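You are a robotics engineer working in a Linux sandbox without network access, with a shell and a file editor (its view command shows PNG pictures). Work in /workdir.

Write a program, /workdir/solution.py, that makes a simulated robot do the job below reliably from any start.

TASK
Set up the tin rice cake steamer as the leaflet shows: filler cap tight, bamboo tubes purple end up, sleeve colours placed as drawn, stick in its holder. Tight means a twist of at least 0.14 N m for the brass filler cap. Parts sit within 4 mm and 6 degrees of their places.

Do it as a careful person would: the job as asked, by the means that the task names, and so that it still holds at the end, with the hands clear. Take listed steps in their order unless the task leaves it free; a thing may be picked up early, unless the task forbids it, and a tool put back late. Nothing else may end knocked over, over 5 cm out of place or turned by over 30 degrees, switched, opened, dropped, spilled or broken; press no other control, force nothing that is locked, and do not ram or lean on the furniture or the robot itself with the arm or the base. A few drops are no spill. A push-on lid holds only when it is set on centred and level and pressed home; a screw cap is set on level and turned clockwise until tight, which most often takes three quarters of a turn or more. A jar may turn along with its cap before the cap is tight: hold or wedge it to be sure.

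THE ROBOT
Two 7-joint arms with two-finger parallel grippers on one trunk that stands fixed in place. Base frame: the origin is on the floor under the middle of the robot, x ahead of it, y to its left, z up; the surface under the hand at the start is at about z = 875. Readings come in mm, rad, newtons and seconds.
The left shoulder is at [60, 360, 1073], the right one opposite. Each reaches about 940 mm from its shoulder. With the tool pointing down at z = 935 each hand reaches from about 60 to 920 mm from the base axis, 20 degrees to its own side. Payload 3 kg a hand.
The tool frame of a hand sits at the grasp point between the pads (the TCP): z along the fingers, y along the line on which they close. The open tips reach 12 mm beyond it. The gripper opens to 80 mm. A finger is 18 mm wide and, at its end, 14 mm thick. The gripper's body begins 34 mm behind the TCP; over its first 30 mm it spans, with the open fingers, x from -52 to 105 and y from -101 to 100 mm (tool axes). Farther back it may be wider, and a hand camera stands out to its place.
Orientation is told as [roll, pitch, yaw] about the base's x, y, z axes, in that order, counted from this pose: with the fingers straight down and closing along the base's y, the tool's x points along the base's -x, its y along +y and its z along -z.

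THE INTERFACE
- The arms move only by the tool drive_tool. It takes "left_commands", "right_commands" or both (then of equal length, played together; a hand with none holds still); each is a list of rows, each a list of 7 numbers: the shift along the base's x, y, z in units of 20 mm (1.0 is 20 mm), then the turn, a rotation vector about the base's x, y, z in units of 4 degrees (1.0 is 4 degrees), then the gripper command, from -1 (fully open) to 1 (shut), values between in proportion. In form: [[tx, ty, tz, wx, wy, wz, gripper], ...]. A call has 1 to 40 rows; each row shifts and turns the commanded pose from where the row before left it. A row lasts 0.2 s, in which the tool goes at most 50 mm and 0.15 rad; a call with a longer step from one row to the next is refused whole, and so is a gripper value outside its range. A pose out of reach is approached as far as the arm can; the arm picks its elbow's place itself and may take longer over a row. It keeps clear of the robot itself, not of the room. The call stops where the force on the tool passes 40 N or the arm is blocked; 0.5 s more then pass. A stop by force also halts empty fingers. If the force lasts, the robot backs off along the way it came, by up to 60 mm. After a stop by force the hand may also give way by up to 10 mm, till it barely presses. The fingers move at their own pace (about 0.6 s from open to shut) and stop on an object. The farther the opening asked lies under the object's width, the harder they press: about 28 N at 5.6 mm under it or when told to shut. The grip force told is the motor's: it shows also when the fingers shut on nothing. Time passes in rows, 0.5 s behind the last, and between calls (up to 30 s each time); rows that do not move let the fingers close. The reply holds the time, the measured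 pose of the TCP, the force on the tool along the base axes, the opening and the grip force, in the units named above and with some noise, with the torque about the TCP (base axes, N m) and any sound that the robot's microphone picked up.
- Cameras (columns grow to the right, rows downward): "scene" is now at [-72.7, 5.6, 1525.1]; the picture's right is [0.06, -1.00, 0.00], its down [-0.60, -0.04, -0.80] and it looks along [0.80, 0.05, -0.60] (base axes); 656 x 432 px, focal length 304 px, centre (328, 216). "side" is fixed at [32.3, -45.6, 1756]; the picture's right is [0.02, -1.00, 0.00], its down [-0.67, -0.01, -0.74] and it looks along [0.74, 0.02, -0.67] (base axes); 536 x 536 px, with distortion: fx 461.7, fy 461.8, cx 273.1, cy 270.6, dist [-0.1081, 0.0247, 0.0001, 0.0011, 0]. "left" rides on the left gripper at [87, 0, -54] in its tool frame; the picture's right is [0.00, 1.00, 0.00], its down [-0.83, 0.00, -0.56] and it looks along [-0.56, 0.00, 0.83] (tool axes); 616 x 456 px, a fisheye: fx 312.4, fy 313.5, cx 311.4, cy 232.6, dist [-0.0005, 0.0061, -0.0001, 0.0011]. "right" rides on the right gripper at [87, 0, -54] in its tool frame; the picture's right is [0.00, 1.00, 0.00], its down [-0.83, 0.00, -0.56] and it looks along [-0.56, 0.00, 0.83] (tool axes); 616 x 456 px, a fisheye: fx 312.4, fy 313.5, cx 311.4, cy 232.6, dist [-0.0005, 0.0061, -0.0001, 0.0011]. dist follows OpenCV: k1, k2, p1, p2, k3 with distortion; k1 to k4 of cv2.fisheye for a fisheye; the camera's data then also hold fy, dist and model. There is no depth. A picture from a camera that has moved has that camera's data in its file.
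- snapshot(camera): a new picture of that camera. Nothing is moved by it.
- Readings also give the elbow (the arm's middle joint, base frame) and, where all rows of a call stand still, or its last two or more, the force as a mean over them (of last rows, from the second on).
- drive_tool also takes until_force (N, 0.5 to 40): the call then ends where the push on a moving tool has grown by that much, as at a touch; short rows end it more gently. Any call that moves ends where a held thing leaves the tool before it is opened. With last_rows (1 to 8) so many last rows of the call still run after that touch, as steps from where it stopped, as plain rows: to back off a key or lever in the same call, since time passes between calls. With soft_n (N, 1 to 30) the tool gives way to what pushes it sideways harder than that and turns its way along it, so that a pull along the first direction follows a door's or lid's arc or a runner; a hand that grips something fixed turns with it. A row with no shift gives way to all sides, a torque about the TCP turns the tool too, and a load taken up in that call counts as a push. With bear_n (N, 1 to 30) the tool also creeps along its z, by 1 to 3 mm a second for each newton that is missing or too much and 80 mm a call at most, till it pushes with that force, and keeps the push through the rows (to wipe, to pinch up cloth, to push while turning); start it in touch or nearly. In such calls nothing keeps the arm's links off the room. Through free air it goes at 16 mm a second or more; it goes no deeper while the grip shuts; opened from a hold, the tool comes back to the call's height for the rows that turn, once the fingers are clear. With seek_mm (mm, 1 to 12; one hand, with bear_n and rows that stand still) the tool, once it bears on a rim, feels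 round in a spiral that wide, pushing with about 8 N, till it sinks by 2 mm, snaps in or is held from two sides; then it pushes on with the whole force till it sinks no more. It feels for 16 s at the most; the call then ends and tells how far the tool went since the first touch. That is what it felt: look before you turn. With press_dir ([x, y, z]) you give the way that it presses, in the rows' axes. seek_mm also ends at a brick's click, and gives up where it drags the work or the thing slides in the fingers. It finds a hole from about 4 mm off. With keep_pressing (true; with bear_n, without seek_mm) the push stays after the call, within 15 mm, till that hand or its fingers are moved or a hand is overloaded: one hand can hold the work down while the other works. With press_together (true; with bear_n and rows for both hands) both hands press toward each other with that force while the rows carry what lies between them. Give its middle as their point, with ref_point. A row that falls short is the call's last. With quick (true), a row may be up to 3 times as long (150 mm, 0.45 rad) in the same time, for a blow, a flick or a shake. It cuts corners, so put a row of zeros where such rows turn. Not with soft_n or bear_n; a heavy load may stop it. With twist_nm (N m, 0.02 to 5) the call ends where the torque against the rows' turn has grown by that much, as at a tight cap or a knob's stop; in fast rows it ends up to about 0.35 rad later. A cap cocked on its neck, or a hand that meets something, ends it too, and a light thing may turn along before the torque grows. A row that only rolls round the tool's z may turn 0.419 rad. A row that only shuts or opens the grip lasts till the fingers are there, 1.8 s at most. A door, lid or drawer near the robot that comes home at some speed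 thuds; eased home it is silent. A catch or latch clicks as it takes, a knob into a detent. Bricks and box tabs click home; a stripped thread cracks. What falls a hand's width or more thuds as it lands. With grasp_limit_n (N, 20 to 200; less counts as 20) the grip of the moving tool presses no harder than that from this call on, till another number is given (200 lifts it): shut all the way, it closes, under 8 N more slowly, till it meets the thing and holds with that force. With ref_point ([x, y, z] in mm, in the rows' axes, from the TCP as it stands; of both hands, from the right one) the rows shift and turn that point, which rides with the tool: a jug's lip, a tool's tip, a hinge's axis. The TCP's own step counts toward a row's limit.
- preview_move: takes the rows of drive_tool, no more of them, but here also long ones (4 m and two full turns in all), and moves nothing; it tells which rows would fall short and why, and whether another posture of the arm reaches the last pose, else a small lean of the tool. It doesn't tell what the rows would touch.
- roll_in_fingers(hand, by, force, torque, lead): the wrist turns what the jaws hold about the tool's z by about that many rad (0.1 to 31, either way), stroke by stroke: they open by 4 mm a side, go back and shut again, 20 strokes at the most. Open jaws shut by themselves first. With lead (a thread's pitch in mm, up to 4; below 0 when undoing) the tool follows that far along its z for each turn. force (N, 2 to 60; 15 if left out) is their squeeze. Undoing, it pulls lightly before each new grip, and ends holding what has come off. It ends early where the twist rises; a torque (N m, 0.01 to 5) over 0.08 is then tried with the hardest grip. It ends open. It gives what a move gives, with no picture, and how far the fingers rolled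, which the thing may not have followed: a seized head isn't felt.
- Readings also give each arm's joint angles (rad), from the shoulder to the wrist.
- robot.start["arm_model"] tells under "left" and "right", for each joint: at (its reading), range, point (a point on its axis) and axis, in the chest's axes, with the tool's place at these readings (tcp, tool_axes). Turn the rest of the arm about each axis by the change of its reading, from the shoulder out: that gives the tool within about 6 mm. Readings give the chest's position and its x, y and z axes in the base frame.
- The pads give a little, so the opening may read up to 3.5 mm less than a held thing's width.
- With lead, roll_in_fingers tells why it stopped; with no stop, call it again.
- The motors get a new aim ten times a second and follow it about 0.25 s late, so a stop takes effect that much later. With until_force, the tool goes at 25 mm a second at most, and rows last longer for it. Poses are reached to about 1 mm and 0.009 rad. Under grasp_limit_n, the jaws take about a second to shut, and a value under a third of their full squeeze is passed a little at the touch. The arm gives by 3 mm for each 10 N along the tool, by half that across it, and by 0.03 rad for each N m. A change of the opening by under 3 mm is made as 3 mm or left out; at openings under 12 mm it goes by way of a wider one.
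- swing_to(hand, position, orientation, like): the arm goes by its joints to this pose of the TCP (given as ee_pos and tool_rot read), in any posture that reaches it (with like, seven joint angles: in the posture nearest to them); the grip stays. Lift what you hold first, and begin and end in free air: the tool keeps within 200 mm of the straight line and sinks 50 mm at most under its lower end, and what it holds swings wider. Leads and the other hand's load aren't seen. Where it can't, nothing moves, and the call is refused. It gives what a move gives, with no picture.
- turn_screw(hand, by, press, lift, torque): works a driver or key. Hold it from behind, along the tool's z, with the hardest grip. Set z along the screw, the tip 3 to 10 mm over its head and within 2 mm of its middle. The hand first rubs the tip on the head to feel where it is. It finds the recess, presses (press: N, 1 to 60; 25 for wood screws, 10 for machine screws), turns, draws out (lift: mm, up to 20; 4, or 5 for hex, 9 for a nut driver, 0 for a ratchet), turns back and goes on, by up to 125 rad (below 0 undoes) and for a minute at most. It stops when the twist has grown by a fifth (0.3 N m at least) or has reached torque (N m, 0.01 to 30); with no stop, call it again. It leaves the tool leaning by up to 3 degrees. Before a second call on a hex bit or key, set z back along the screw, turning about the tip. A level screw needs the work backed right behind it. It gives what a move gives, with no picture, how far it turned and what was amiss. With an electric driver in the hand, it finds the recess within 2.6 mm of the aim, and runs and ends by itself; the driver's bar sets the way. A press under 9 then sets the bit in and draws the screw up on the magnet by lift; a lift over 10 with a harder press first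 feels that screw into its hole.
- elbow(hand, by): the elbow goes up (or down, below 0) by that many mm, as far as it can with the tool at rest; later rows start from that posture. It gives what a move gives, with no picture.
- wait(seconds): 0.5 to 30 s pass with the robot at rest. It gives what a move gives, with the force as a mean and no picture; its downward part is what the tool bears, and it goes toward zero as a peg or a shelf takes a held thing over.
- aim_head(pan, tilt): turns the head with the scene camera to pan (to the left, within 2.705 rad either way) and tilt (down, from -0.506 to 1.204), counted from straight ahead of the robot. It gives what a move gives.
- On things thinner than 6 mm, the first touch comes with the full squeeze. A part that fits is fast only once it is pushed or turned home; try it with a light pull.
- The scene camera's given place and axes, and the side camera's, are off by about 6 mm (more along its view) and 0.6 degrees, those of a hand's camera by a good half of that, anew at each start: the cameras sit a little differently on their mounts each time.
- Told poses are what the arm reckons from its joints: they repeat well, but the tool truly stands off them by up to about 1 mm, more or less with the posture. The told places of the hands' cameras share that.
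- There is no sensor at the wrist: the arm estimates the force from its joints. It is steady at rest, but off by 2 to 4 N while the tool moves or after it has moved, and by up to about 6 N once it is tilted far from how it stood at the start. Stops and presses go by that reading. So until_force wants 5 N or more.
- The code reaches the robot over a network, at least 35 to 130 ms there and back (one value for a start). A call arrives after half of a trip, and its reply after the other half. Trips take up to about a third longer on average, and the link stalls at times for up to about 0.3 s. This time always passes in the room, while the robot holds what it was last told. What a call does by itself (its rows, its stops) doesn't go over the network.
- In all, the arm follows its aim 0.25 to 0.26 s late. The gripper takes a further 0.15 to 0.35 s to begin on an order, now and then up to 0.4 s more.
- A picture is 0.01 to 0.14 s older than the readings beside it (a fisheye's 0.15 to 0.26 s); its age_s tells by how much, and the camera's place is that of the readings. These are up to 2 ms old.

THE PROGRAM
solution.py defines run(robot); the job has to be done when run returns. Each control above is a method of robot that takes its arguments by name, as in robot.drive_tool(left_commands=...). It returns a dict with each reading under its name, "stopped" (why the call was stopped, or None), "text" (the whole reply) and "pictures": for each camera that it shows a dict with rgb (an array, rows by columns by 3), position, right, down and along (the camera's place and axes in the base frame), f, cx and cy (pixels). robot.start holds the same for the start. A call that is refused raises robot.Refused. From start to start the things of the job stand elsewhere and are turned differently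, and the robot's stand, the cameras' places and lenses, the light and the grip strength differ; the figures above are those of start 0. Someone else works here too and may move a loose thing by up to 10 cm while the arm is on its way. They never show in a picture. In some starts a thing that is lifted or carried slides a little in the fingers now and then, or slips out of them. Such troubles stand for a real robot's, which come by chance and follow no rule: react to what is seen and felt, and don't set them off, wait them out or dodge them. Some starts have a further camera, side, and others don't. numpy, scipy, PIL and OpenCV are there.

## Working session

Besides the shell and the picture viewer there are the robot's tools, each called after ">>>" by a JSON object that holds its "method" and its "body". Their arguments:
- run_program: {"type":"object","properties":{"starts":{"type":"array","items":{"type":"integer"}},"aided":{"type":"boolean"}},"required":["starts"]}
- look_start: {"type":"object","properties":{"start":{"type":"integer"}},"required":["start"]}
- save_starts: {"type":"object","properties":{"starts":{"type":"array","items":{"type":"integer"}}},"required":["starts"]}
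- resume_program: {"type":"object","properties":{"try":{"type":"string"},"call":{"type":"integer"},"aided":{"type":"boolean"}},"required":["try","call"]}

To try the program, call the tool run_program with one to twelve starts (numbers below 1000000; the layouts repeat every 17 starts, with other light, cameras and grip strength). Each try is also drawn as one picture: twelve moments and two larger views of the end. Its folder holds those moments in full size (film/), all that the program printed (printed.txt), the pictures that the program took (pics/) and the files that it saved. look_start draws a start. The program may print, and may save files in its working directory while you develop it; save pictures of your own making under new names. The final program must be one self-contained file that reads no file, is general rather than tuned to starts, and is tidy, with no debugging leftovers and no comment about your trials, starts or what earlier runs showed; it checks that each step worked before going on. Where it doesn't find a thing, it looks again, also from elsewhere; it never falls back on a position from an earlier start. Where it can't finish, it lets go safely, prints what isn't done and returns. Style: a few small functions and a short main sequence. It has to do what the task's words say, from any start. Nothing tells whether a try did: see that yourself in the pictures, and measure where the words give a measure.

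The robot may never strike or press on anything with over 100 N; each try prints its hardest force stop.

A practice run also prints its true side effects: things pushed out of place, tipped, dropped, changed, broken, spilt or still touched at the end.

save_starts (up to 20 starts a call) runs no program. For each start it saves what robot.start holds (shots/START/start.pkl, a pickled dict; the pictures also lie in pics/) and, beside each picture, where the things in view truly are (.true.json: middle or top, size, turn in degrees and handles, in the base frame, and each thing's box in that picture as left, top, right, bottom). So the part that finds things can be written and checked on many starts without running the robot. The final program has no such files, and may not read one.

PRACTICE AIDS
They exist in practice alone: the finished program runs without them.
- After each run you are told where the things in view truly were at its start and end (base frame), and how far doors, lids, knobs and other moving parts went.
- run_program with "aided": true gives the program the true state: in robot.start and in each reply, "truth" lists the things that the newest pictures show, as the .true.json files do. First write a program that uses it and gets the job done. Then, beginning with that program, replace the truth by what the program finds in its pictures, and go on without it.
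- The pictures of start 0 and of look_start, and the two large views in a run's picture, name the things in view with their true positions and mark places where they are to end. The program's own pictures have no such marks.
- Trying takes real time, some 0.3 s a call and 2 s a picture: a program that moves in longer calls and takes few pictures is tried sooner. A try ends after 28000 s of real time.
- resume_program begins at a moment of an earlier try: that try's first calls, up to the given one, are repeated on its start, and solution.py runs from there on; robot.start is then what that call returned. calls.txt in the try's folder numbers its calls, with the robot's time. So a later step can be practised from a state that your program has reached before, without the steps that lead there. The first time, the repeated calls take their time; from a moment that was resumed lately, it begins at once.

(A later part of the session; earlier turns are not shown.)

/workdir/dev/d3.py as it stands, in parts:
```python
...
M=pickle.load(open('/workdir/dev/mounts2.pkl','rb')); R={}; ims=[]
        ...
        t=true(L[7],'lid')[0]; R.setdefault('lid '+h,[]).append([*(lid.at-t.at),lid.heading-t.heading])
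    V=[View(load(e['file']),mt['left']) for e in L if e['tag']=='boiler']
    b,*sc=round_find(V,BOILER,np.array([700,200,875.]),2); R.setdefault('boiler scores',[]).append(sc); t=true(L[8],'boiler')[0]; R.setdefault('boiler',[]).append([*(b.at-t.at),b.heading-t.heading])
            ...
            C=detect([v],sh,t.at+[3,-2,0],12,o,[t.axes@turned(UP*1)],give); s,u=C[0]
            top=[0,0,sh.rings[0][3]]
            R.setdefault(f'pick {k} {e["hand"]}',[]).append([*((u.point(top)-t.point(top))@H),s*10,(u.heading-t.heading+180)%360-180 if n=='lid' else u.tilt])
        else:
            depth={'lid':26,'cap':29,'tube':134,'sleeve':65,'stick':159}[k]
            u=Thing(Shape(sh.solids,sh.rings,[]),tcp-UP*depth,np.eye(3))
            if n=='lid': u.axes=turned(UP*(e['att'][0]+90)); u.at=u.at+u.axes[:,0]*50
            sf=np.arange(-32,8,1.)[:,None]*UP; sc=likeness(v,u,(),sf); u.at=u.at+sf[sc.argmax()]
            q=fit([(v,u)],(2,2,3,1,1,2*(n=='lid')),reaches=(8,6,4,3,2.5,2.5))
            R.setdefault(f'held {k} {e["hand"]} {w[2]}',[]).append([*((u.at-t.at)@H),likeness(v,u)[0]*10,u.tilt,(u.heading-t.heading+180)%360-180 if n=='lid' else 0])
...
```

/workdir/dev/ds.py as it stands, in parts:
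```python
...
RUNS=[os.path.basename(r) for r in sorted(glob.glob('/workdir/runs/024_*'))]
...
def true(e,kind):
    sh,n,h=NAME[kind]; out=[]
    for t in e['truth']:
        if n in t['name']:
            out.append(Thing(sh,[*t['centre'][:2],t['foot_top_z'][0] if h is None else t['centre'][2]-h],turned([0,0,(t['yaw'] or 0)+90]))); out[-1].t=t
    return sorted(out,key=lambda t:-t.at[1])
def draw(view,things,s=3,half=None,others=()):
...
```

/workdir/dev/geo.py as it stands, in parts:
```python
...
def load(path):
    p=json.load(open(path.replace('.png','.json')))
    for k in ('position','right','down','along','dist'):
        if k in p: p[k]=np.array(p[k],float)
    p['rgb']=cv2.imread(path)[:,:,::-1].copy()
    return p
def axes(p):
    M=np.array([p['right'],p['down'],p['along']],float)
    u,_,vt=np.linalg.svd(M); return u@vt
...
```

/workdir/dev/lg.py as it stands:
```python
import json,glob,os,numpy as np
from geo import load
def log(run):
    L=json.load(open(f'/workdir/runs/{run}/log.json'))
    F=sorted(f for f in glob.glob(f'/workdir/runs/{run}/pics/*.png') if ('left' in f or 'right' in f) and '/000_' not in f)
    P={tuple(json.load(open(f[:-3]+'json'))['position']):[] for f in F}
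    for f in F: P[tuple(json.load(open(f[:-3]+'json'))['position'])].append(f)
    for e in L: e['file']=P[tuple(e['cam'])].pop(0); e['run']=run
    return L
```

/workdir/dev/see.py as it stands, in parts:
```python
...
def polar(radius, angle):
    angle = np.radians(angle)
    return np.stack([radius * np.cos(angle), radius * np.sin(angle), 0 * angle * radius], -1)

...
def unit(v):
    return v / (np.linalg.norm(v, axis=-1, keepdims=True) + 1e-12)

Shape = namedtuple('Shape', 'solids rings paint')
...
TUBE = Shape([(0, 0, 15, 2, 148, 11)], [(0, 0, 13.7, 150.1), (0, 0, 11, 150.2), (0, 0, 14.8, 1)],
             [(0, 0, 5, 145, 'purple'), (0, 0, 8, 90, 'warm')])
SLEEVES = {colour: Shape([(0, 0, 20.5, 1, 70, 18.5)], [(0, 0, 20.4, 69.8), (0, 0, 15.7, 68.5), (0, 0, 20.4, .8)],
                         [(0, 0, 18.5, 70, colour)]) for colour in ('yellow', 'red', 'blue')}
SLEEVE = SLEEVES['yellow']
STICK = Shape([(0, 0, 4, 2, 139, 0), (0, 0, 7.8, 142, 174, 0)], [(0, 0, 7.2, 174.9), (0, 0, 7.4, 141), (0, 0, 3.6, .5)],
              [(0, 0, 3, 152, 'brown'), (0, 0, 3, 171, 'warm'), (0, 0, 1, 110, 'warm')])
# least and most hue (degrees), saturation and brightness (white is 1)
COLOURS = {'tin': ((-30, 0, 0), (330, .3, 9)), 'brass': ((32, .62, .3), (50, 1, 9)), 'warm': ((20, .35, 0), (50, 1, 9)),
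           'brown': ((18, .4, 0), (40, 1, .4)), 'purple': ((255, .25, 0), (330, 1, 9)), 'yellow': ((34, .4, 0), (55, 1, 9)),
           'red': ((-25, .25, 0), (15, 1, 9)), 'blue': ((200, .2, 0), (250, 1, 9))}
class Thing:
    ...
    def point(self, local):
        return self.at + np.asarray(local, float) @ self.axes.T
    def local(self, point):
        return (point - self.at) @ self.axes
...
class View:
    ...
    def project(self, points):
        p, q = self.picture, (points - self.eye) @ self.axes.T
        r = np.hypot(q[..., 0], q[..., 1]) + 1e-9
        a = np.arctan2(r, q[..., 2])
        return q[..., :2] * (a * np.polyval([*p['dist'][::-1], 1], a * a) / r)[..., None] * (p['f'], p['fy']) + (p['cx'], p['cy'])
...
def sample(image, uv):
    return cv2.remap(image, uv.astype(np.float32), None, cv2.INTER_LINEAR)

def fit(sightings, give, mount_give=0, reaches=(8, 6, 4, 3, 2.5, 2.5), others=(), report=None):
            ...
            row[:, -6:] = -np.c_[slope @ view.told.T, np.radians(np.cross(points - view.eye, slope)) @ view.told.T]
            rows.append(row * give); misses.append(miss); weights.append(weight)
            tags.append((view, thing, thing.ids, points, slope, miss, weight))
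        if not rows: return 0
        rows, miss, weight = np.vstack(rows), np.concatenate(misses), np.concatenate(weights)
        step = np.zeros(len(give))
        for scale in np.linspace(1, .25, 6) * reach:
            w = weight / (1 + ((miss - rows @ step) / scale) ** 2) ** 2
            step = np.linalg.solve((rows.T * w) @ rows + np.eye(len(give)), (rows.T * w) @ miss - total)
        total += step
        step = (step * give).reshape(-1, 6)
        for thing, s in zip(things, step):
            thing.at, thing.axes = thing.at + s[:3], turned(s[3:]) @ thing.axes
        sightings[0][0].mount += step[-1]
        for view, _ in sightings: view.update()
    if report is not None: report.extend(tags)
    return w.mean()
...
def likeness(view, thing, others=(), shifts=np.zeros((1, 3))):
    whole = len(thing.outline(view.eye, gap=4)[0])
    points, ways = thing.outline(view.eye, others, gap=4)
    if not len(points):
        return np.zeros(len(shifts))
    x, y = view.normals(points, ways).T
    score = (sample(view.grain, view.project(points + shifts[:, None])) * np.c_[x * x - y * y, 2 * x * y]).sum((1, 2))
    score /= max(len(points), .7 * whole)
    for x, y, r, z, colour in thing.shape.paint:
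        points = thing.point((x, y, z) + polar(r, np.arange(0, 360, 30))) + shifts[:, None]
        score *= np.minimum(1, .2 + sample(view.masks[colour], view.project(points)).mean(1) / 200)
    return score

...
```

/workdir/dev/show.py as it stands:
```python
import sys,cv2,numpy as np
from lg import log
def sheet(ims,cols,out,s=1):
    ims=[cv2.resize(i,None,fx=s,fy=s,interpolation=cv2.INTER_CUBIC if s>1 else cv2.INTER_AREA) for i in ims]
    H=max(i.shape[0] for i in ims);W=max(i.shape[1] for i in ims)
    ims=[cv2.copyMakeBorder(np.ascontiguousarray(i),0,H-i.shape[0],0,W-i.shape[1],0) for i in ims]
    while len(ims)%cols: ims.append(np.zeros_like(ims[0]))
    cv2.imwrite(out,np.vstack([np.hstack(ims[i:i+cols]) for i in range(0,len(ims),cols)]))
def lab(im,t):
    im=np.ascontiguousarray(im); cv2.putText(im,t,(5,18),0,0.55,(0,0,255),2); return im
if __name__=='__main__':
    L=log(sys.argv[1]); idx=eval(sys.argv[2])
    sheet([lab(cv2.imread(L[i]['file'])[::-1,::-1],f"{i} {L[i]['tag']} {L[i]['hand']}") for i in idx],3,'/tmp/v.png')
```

View /tmp/v.png

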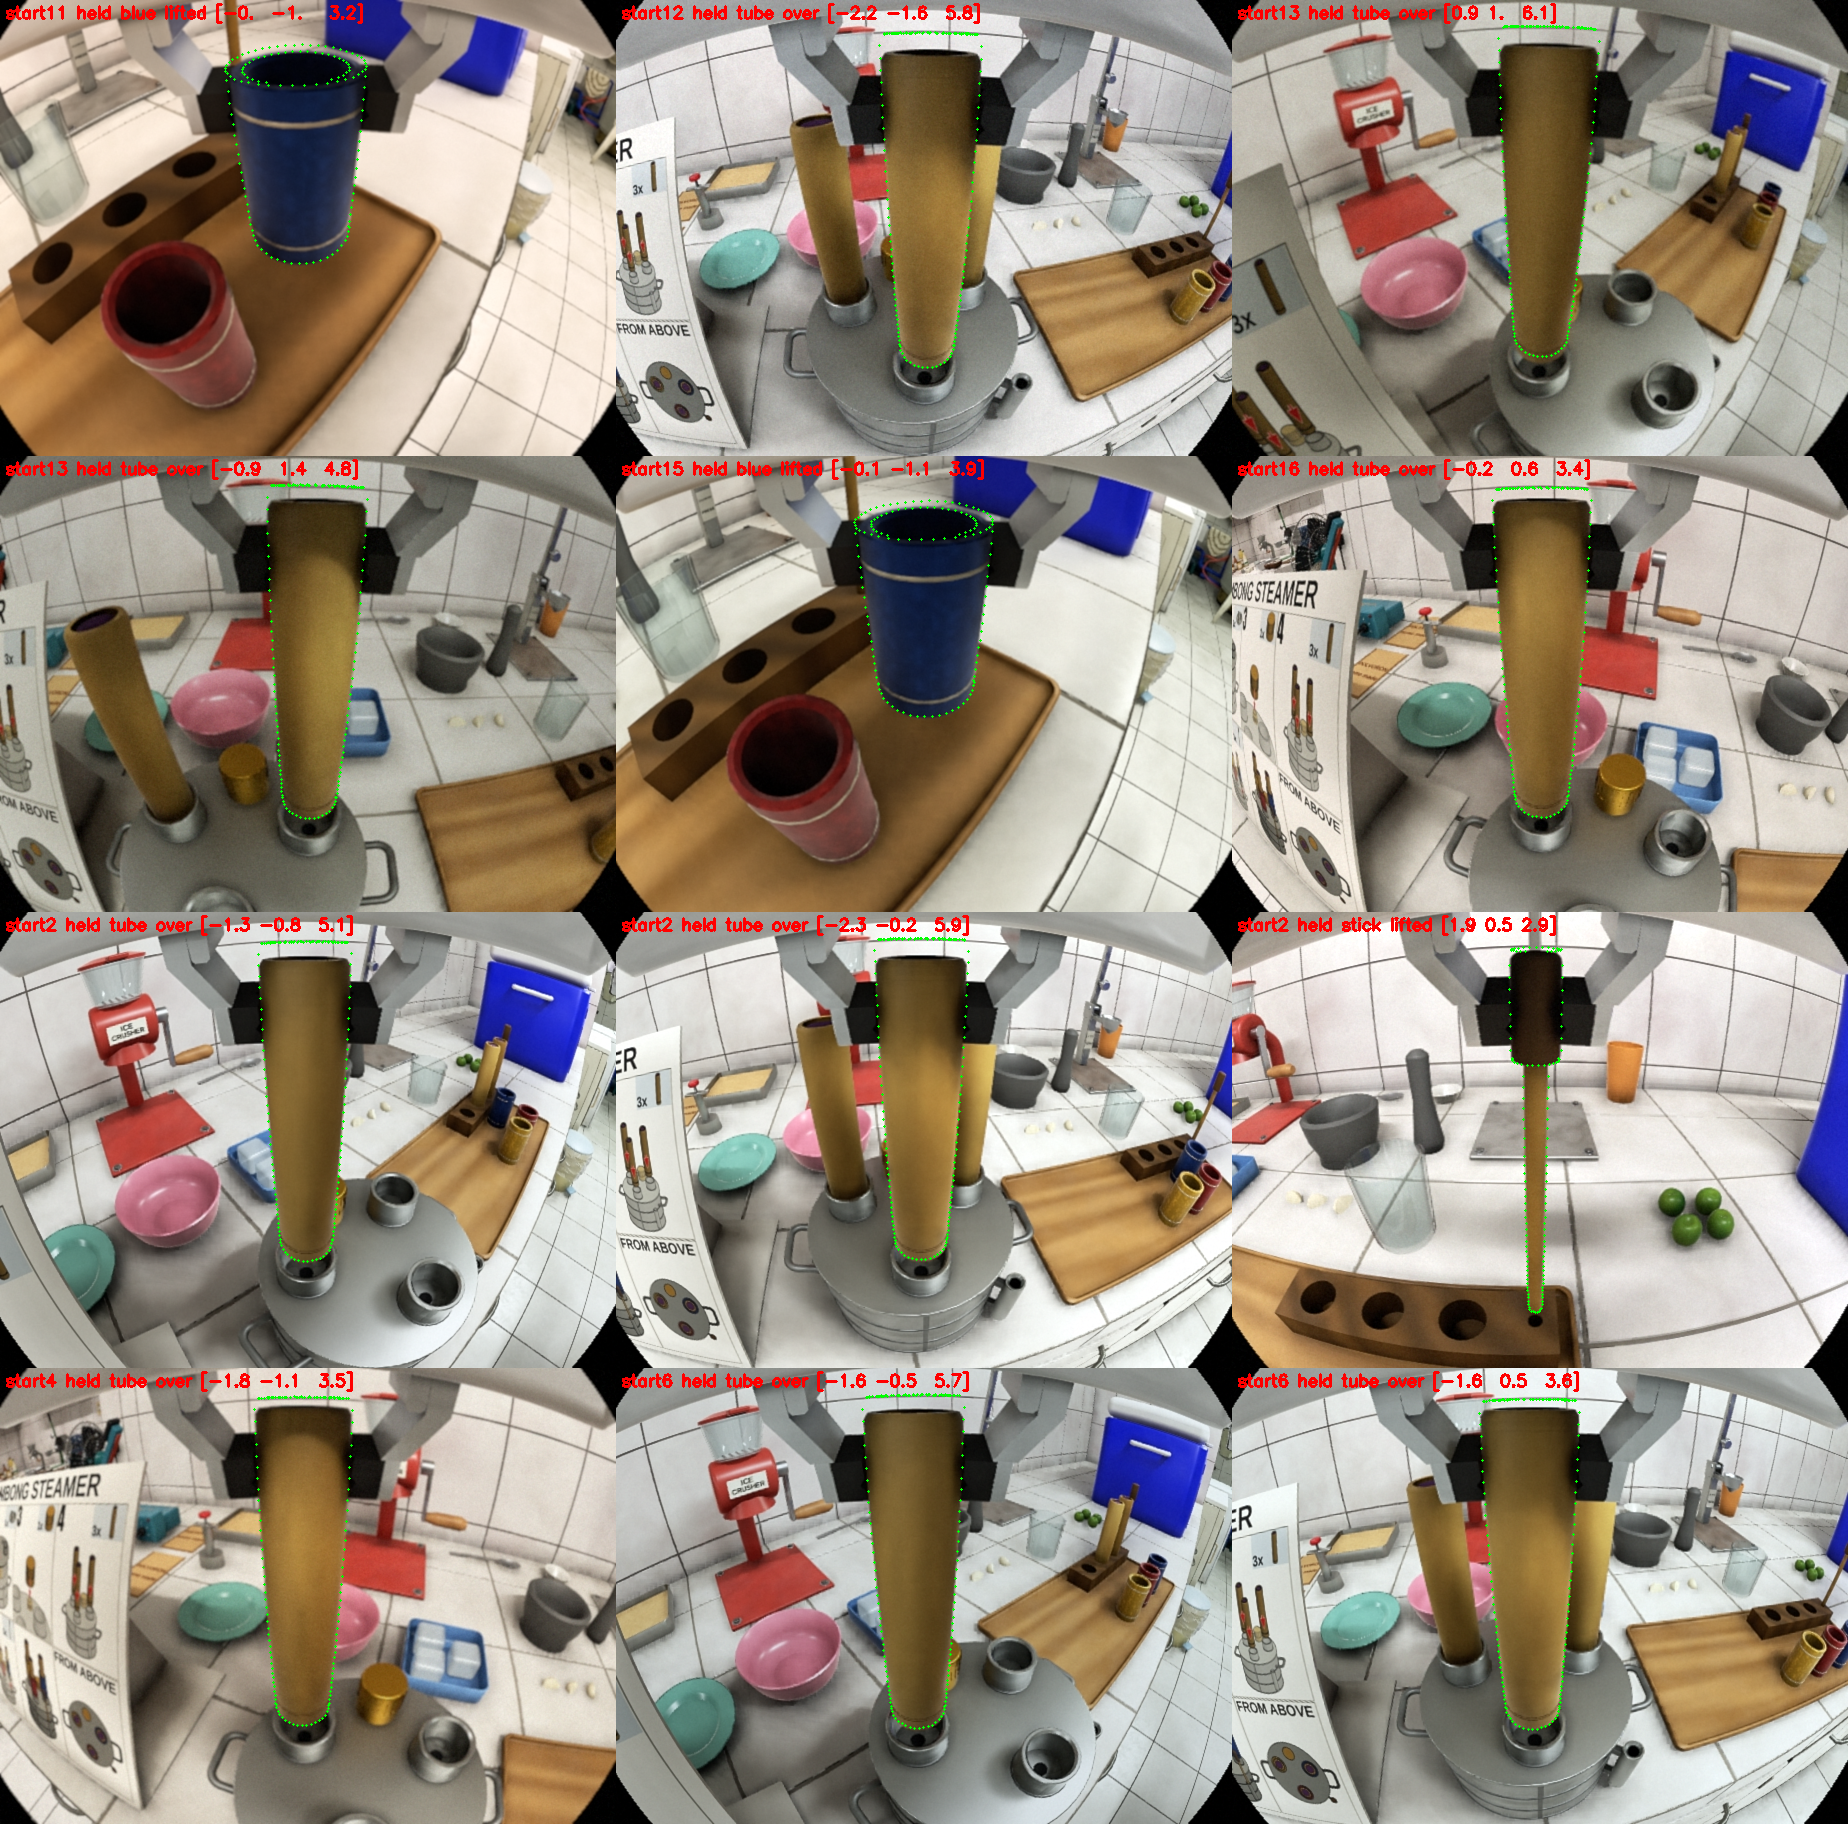

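```bash
cd /workdir; dev/py - <<'E'
s=open('dev/see.py').read()
s=s.replace("[(0, 0, 5, 145, 'purple'), (0, 0, 8, 90, 'warm')]","[(0, 0, 5, 145, 'purple'), (0, 0, 12.5, 148, 'warm'), (0, 0, 8, 60, 'warm')]")
s=s.replace("        points = thing.point((x, y, z) + polar(r, np.arange(0, 360, 30))) + shifts","        if colour == 'purple' and unit(thing.local(view.eye) - (x, y, z))[2] < .3: continue\n        points = thing.point((x, y, z) + polar(r, np.arange(0, 360, 30))) + shifts")
s=s.replace("[(0, 0, 3, 152, 'brown'), (0, 0, 3, 171, 'warm'), (0, 0, 1, 110, 'warm')]","[(0, 0, 3, 146, 'brown'), (0, 0, 3, 172, 'warm'), (0, 0, 1, 110, 'warm')]")
s=s.replace("step = np.linalg.solve((rows.T * w) @ rows + np.eye(len(give)), (rows.T * w) @ miss - total)","step = np.linalg.solve((rows.T * w) @ rows + 4 * np.eye(len(give)), (rows.T * w) @ miss - 4 * total)")
open('dev/see.py','w').write(s)
s=open('dev/d3.py').read()
s=s.replace("Thing(Shape(sh.solids,sh.rings,[]),","Thing(sh,").replace("(2,2,3,1,1,2*(n=='lid'))","(2,2,3,.7,.7,2*(n=='lid'))")
s=s.replace("    V=[View(load(e['file']),mt['left'])","    mt['right']=M[r,'right']\n    V=[View(load(e['file']),mt['left'])")
s=s.replace("            top=[0,0,sh.rings[0][3]]\n","            top=[0,0,sh.rings[0][3]]\n            if n=='stick' and np.linalg.norm(u.point(top)-t.point(top))>3: ims.append(draw(v,[u],1))\n")
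open('dev/d3.py','w').write(s)
E
dev/py dev/d3.py
```

```text
lid scores                 24 mean [0.8 0.6 0.5] sd [0. 0. 0.] min [0.7 0.6 0.4] max [0.8 0.7 0.5]
mount left                 12 mean [ 0.1 -0.1  0.1 -0.1 -0.2 -0.6  5.2] sd [0.5 0.5 0.2 0.9 0.6 0.8 0.4] min [-1.  -0.8 -0.2 -1.1 -1.3 -1.9  4.3] max [1.  0.7 0.4 1.7 0.7 0.7 5.5]
lid left                   12 mean [-0.1  0.1 -0.   0.1] sd [0.6 0.9 0.1 0.2] min [-1.  -1.7 -0.1 -0.4] max [1.1 1.  0.1 0.4]
mount right                12 mean [ 0.4  1.3 -0.   2.  -0.7  1.1  5.4] sd [0.5 0.6 0.2 1.1 0.8 1.1 0.4] min [-0.4  0.4 -0.4  0.7 -1.8 -0.6  4.7] max [1.2 2.3 0.5 3.7 0.9 3.6 5.9]
lid right                  12 mean [-0.4  0.1 -0.  -0.2] sd [1.  0.7 0.1 0.3] min [-1.4 -1.2 -0.1 -0.8] max [2.1 1.4 0.1 0.3]
boiler scores              12 mean [0.7 0.7 0.2] sd [0. 0. 0.] min [0.7 0.7 0.2] max [0.8 0.8 0.3]
boiler                     12 mean [ 0.2  0.2 -0.1 -0.1] sd [0.6 0.9 0.1 0.3] min [-0.9 -1.4 -0.2 -0.4] max [1.5 1.5 0.1 0.4]
pick lid left              12 mean [-0.1  0.  -0.   7.5  0.1] sd [0.7 0.8 0.1 0.1 0.2] min [-1.1 -1.5 -0.1  7.3 -0.4] max [1.3 1.4 0.1 7.9 0.5]
held lid left lifted       12 mean [-0.3  0.3  0.3  4.7  0.3 -0.3] sd [0.8 0.8 0.3 0.4 0.2 0.4] min [-2.1 -1.1 -0.3  4.2  0.1 -1.4] max [0.8 1.6 1.  5.2 0.9 0.1]
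held lid left over         12 mean [-0.7  0.3  0.3  4.8  0.3  0.5] sd [0.7 0.5 0.4 0.3 0.1 0.5] min [-1.9 -0.4 -0.2  4.4  0.1 -0.4] max [0.5 1.  1.1 5.4 0.6 1.3]
pick cap right             12 mean [-0.4  0.3  0.   5.4  0. ] sd [1.  0.7 0.  0.3 0. ] min [-1.6 -1.7 -0.   5.   0. ] max [1.6 1.5 0.  6.2 0. ]
held cap right lifted      12 mean [-1.4  0.5  0.6  2.3  0.1  0. ] sd [0.8 0.7 0.3 1.2 0.1 0. ] min [-2.3 -0.5  0.   1.3  0.   0. ] max [0.7 1.8 0.9 4.8 0.3 0. ]
pick cap left              14 mean [0.  0.2 0.  6.9 0. ] sd [0.8 0.9 0.  0.3 0. ] min [-1.3 -1.5  0.   6.2  0. ] max [1.5 2.1 0.  7.5 0. ]
held cap left lifted       12 mean [-0.1  0.3  0.   5.6  0.1  0. ] sd [0.8 0.6 0.7 0.4 0.1 0. ] min [-1.2 -0.8 -0.8  4.8  0.   0. ] max [1.8 1.4 1.7 6.2 0.3 0. ]
held cap left over         12 mean [ 0.1  0.3 -0.2  6.1  0.1  0. ] sd [0.6 0.7 0.5 0.3 0.  0. ] min [-0.9 -0.9 -1.   5.5  0.   0. ] max [1.1 1.4 0.6 6.7 0.2 0. ]
pick tube right            37 mean [-0.  -0.2  0.   5.8  0. ] sd [0.6 0.8 0.  0.3 0. ] min [-1.  -1.3 -0.1  5.   0. ] max [1.1 1.1 0.1 6.4 0. ]
held tube right lifted     35 mean [-0.2 -0.3  0.2  8.   0.3  0. ] sd [0.6 0.8 0.2 0.3 0.1 0. ] min [-1.3 -1.9 -0.1  7.2  0.1  0. ] max [1.5 1.3 0.9 8.5 0.7 0. ]
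pick tube left             39 mean [-0.1 -0.1 -0.   6.2  0. ] sd [0.8 0.8 0.1 0.3 0. ] min [-1.6 -1.7 -0.1  5.6  0. ] max [1.4 1.3 0.1 6.8 0. ]
held tube left lifted      35 mean [ 0.2 -0.1  0.1  6.7  0.3  0. ] sd [0.6 1.1 0.4 1.  0.1 0. ] min [-1.1 -2.6 -0.7  1.3  0.   0. ] max [1.2 2.  0.9 7.5 0.5 0. ]
held tube left over        34 mean [0.  0.  0.1 7.6 0.4 0. ] sd [0.6 1.  0.3 0.3 0.1 0. ] min [-1.  -2.  -0.5  7.   0.1  0. ] max [1.5 1.9 0.9 8.2 0.6 0. ]
pick sleeve right          34 mean [-0.2  0.   0.   6.7  0. ] sd [0.8 0.7 0.  0.5 0. ] min [-1.3 -1.4 -0.   5.8  0. ] max [1.5 1.3 0.1 7.8 0. ]
held sleeve right lifted   33 mean [-0.4  0.1  0.3  6.2  0.5  0. ] sd [0.8 0.7 0.4 0.3 0.2 0. ] min [-1.9 -1.1 -0.6  5.4  0.1  0. ] max [1.1 1.5 1.  6.7 0.9 0. ]
pick sleeve left           32 mean [-0.1  0.  -0.   7.3  0. ] sd [0.8 0.8 0.1 0.6 0. ] min [-1.6 -1.9 -0.2  5.7  0. ] max [1.5 1.5 0.1 8.3 0. ]
held sleeve left lifted    32 mean [-0.3  0.1 -0.1  6.4  0.5  0. ] sd [0.8 0.7 0.3 0.7 0.2 0. ] min [-2.  -1.9 -1.   4.8  0.1  0. ] max [1.  1.2 0.4 7.4 0.9 0. ]
held sleeve left over      32 mean [-0.4 -0.  -0.2  6.1  0.5  0. ] sd [0.7 0.6 1.4 0.6 0.2 0. ] min [-1.6 -1.7 -7.7  4.1  0.1  0. ] max [1.1 1.3 1.  7.5 0.9 0. ]
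pick stick right           10 mean [ 0.5  0.2 -0.   5.9  0.1] sd [1.  0.6 0.  0.1 0.1] min [-1.4 -1.3 -0.1  5.7  0. ] max [2.  1.1 0.  6.  0.2]
held stick right lifted    10 mean [0.4 0.2 0.2 6.7 0.3 0. ] sd [0.6 0.7 0.3 0.3 0.1 0. ] min [-0.2 -0.9 -0.3  6.4  0.1  0. ] max [1.8 1.5 0.7 7.3 0.5 0. ]
held stick right over      10 mean [-0.3  0.3  0.1  6.   0.3  0. ] sd [0.6 0.6 0.3 0.2 0.1 0. ] min [-1.5 -0.7 -0.4  5.7  0.1  0. ] max [0.6 1.7 0.9 6.2 0.5 0. ]
```

View /tmp/v.png

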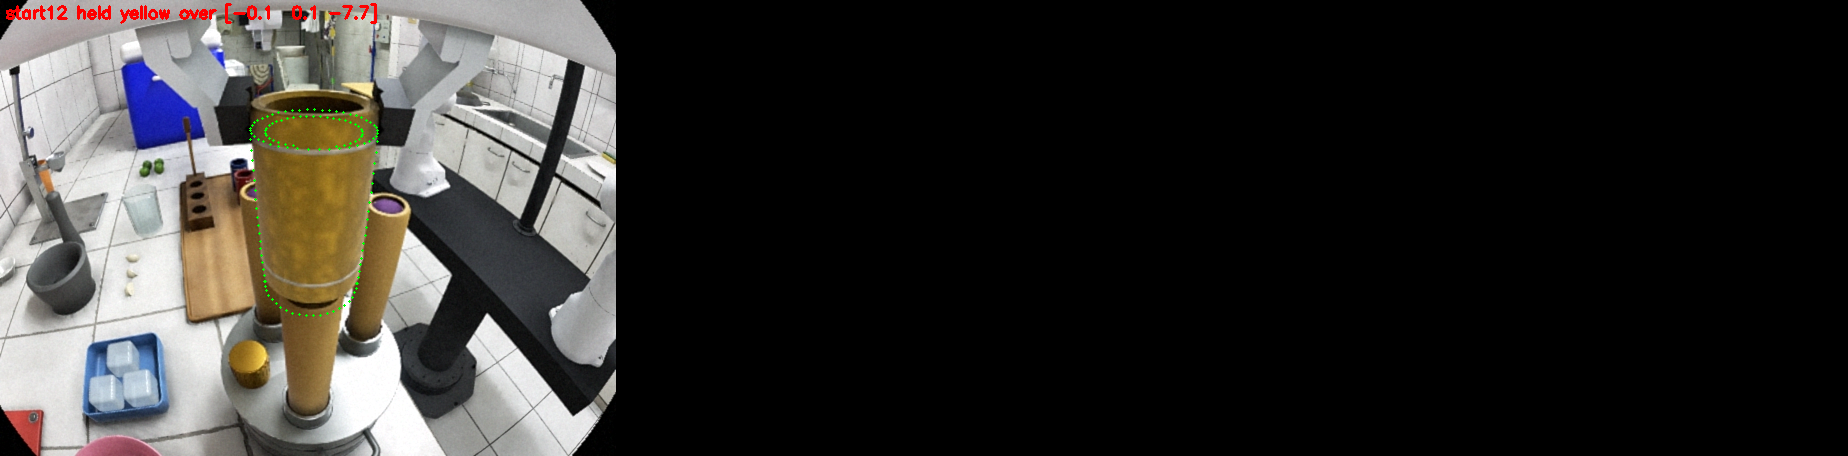

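```bash
cd /workdir; dev/py - <<'E'
s=open('dev/see.py').read()
s=s.replace("(0, 0, 20.4, .8)],\n                         [(0, 0, 18.5, 70, colour)]","(0, 0, 20.6, 61), (0, 0, 20.6, 9), (0, 0, 20.4, .8)],\n                         [(0, 0, 18.8, 68, colour)]")
s=s.replace("'brass': ((32, .62, .3)","'brass': ((32, .62, .12)").replace("'yellow': ((34, .4, 0)","'yellow': ((33, .4, 0)")
open('dev/see.py','w').write(s)
E
(dev/py -W ignore dev/ba.py | grep -v nan | grep -A8 ^sleeve) & dev/py dev/d3.py | grep -E "cap|sleeve|tube"; wait; dev/py dev/d1.py | grep -E "cap|yellow|stick"
```

```text
sleeve
   0 [-0.    0.   20.42 69.99] polar [  0.   175.53] 16290 W 0.62 fit 0.58
   1 [ 0.    0.   15.61 68.67] polar [ 0.   79.86] 13648 W 0.64 fit 0.72
   2 [-0.   -0.   20.33 61.25] polar [   0.   -158.11] 7681 W 0.66 fit 0.57
   3 [ 0.    0.   21.14 10.23] polar [ 0.   72.11] 8049 W 0.59 fit 0.66
   4 [ 0.    0.   20.47  0.94] polar [ 0.   42.42] 7238 W 0.51 fit 0.6
   100 [ 0.    0.   20.55  1.   70.   18.5 ] polar [0. 0.] 12875 W 0.62 fit 0.56
stick
   0 [ -0.     0.     7.07 175.27] polar [  0.   163.19] 2244 W 0.45 fit 0.41
pick cap right             12 mean [-0.4  0.3  0.   5.4  0. ] sd [1.  0.7 0.  0.3 0. ] min [-1.6 -1.7 -0.   5.   0. ] max [1.6 1.5 0.  6.2 0. ]
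held cap right lifted      12 mean [-1.4  0.5  0.6  2.3  0.1  0. ] sd [0.8 0.7 0.3 1.2 0.1 0. ] min [-2.3 -0.5  0.   1.3  0.   0. ] max [0.7 1.8 0.9 4.8 0.3 0. ]
pick cap left              14 mean [0.  0.2 0.  6.9 0. ] sd [0.8 0.9 0.  0.3 0. ] min [-1.3 -1.5  0.   6.2  0. ] max [1.5 2.1 0.  7.5 0. ]
held cap left lifted       12 mean [-0.1  0.3  0.   5.6  0.1  0. ] sd [0.8 0.6 0.7 0.4 0.1 0. ] min [-1.2 -0.8 -0.8  4.8  0.   0. ] max [1.8 1.4 1.7 6.2 0.3 0. ]
held cap left over         12 mean [ 0.1  0.3 -0.2  6.1  0.1  0. ] sd [0.6 0.7 0.5 0.3 0.  0. ] min [-0.9 -0.9 -1.   5.5  0.   0. ] max [1.1 1.4 0.6 6.7 0.2 0. ]
pick tube right            37 mean [-0.  -0.2  0.   5.8  0. ] sd [0.6 0.8 0.  0.3 0. ] min [-1.  -1.3 -0.1  5.   0. ] max [1.1 1.1 0.1 6.4 0. ]
held tube right lifted     35 mean [-0.2 -0.3  0.2  8.   0.3  0. ] sd [0.6 0.8 0.2 0.3 0.1 0. ] min [-1.3 -1.9 -0.1  7.2  0.1  0. ] max [1.5 1.3 0.9 8.5 0.7 0. ]
pick tube left             39 mean [-0.1 -0.1 -0.   6.2  0. ] sd [0.8 0.8 0.1 0.3 0. ] min [-1.6 -1.7 -0.1  5.6  0. ] max [1.4 1.3 0.1 6.8 0. ]
held tube left lifted      35 mean [ 0.2 -0.1  0.1  6.7  0.3  0. ] sd [0.6 1.1 0.4 1.  0.1 0. ] min [-1.1 -2.6 -0.7  1.3  0.   0. ] max [1.2 2.  0.9 7.5 0.5 0. ]
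held tube left over        34 mean [0.  0.  0.1 7.6 0.4 0. ] sd [0.6 1.  0.3 0.3 0.1 0. ] min [-1.  -2.  -0.5  7.   0.1  0. ] max [1.5 1.9 0.9 8.2 0.6 0. ]
pick sleeve right          34 mean [-0.1  0.   0.   6.7  0. ] sd [0.8 0.7 0.  0.5 0. ] min [-1.2 -1.4 -0.   5.8  0. ] max [1.6 1.3 0.1 7.8 0. ]
held sleeve right lifted   33 mean [-0.2  0.1  0.2  6.4  0.4  0. ] sd [0.8 0.7 0.4 0.2 0.2 0. ] min [-1.5 -1.1 -0.7  6.   0.1  0. ] max [1.5 1.6 1.  6.8 1.  0. ]
pick sleeve left           32 mean [ 0.   0.  -0.   7.4  0. ] sd [0.8 0.8 0.1 0.6 0. ] min [-1.4 -1.9 -0.2  6.   0. ] max [1.6 1.4 0.1 8.3 0. ]
held sleeve left lifted    32 mean [ 0.   0.1 -0.3  6.6  0.3  0. ] sd [0.8 0.7 0.3 0.4 0.2 0. ] min [-1.6 -1.9 -1.2  5.8  0.1  0. ] max [1.3 1.1 0.3 7.2 0.9 0. ]
held sleeve left over      32 mean [-0.1 -0.  -0.1  6.6  0.4  0. ] sd [0.7 0.7 0.4 0.3 0.2 0. ] min [-1.3 -1.7 -1.   5.9  0.1  0. ] max [1.3 1.3 0.9 7.2 1.1 0. ]
((7,), 'yellow') [71 78 66 72 70 67 65 67 73 66 65 77] [35 50 36 34 33 55 36 36 31 55 36 43] 1.5 1.8
((7,), 'cap') [70 65 74 66 64 71 72 73 67 70 72 67] [34 25 27 29 24 23 30 27 30 22 27 25] 0.7 1.9
((7,), 'stick') [48 48 44 48 46 53 42 47 45 48 50 45] [31 34 23 28 28 17  9 18 28 15 16 32] 1.3 3.9
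((1,), 'yellow') [63 61 61 65 61 58 61 57 63 58 57 66] [55 52 50 53 55 48 52 52 51 46 51 52] 1.5 1.9
((1,), 'cap') [76 74 72 69 70 74 68 75 76 76 70 75] [24 23 23 24 29 19 20 25 22 27 26 23] 0.8 1.8
((1,), 'stick') [48 52 52 49 43 54 51 49 50 53 55 46] [20 15 20 14 17 23 24 40 17 31 48 13] 1.3 4.4
((7, 1), 'yellow') [67 70 64 68 66 62 62 62 67 62 61 71] [20 25 23 19 24 27 20 22 15 26 30 28] 1.6 1.7
((7, 1), 'cap') [73 70 73 67 67 72 68 74 71 73 71 71] [30 14 16 15 13  9 11 13 27 12 16  9] 0.8 1.5
((7, 1), 'stick') [47 49 49 48 46 52 45 48 47 49 52 44] [15 14 12 13 11  9  7 10 14 11  8 15] 1.4 2.4
```

```bash
cd /workdir; cat > dev/l1.py <<'E'
from ds import *
import pickle
np.set_printoptions(precision=1,suppress=True,linewidth=220)
M=pickle.load(open('/workdir/dev/mounts2.pkl','rb')); ims=[]
def ray(v,uv):
    from geo import ray as rr
    return rr(dict(v.picture,position=v.eye,right=v.axes[0],down=v.axes[1],along=v.axes[2]),uv)
for r in RUNS:
    L=log(r); b=true(L[8],'boiler')[0]; V=[View(load(L[i]['file']),M[r,'left']) for i in (3,2,0)]
    lt=[t for e in L[:4] for t in e['truth'] if 'leaf' in t['name'] or 'sheet' in t['name']]
    v=V[0]; n,lbl,st,cen=cv2.connectedComponentsWithStats(v.masks['purple']); big=sorted(range(1,n),key=lambda i:-st[i,4])[:3]
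    uv=cen[big]; uv=uv[np.argsort(uv[:,1])]; d=ray(v,uv)
    P=[]
    n2,_,st2,cen2=cv2.connectedComponentsWithStats(V[1].masks['purple'])
    for k in range(3):
        best=None
        for j in range(1,n2):
            if st2[j,4]<8: continue
            e=ray(V[1],cen2[j]); A=np.c_[d[k],-e]; t=np.linalg.lstsq(A,V[1].eye-v.eye,rcond=None)[0]; p=v.eye+t[0]*d[k]; err=np.linalg.norm(p-V[1].eye-t[1]*e)+.05*abs(p[2]-941)
            if best is None or err<best[0]: best=err,p
        P.append(best[1])
    P=np.array(P); l,rg=sorted(P[1:],key=lambda p:-p[1]); f=P[0]; x=unit((l+rg)/2-f); y=unit(l-rg); z=unit(np.cross(x,y)); c=f+x*np.linalg.norm((l+rg)/2-f)*50/71.13
    print(r,c-b.at*[1,1,0],'scale',round(np.linalg.norm(l-rg)/90.63,3),round(np.linalg.norm((l+rg)/2-f)/71.13,3),'yaw',np.degrees(np.arctan2(-y[0],y[1])).round(1),'slope',np.degrees(np.arcsin(x[2])).round(1),lt[:1] and (np.array(lt[0]['centre'])-c,lt[0]['yaw']))
    if len(ims)<9:
        g=(np.arange(600)-299.5)/6; Q=c-g[:,None,None]*x-g[None,:,None]*np.cross(z,x)
        for w in V: ims.append(sample(w.picture['rgb'],w.project(Q))[:,:,::-1])
sheet(ims,3,'/tmp/v.png',.8)
E
dev/py dev/l1.py
```

```text
024_start10 [-58.3 203.6 935.5] scale 0.417 0.415 yaw 3.5 slope 59.3 (array([ 54.3, 155.4,  72.5]), -86.0)
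024_start11 [-63.9 198.1 935.7] scale 0.416 0.418 yaw 1.6 slope 60.6 (array([ 61.9, 150.9,  72.3]), -89.0)
024_start12 [-35.7 231.3 936.4] scale 0.414 0.413 yaw -0.2 slope 60.0 (array([ 65.7, 151.7,  71.6]), -90.0)
024_start13 [-33.3 188.  935.8] scale 0.416 0.415 yaw -0.2 slope 59.2 (array([ 64.3, 151. ,  72.2]), -90.0)
024_start15 [-36.5 219.9 936.1] scale 0.414 0.413 yaw 2.1 slope 59.8 (array([ 59.5, 153.1,  71.9]), -88.0)
024_start16 [-81.3 216.7 935.6] scale 0.417 0.417 yaw -2.5 slope 60.3 (array([ 69.3, 148.3,  72.4]), -92.0)
024_start2 [-53.5 223.  935.9] scale 0.414 0.415 yaw -3.4 slope 60.0 (array([ 73.5, 148. ,  72.1]), -93.0)
024_start22 [-67.5 208.1 935.4] scale 0.416 0.418 yaw 4.0 slope 61.2 (array([ 54.5, 153.9,  72.6]), -87.0)
024_start4 [-49.7 235.3 936.2] scale 0.413 0.416 yaw 3.0 slope 60.6 (array([ 57.7, 154.7,  71.8]), -87.0)
024_start6 [-52.7 216.5 936.2] scale 0.412 0.413 yaw -1.8 slope 59.6 (array([ 69.7, 149.5,  71.8]), -92.0)
024_start8 [-52.7 199.2 935.7] scale 0.417 0.417 yaw -0.7 slope 59.7 (array([ 62.7, 151.8,  72.3]), -90.0)
024_start9 [-51.9 192.  935.8] scale 0.415 0.416 yaw 2.0 slope 60.2 (array([ 56.9, 154. ,  72.2]), -87.0)
```

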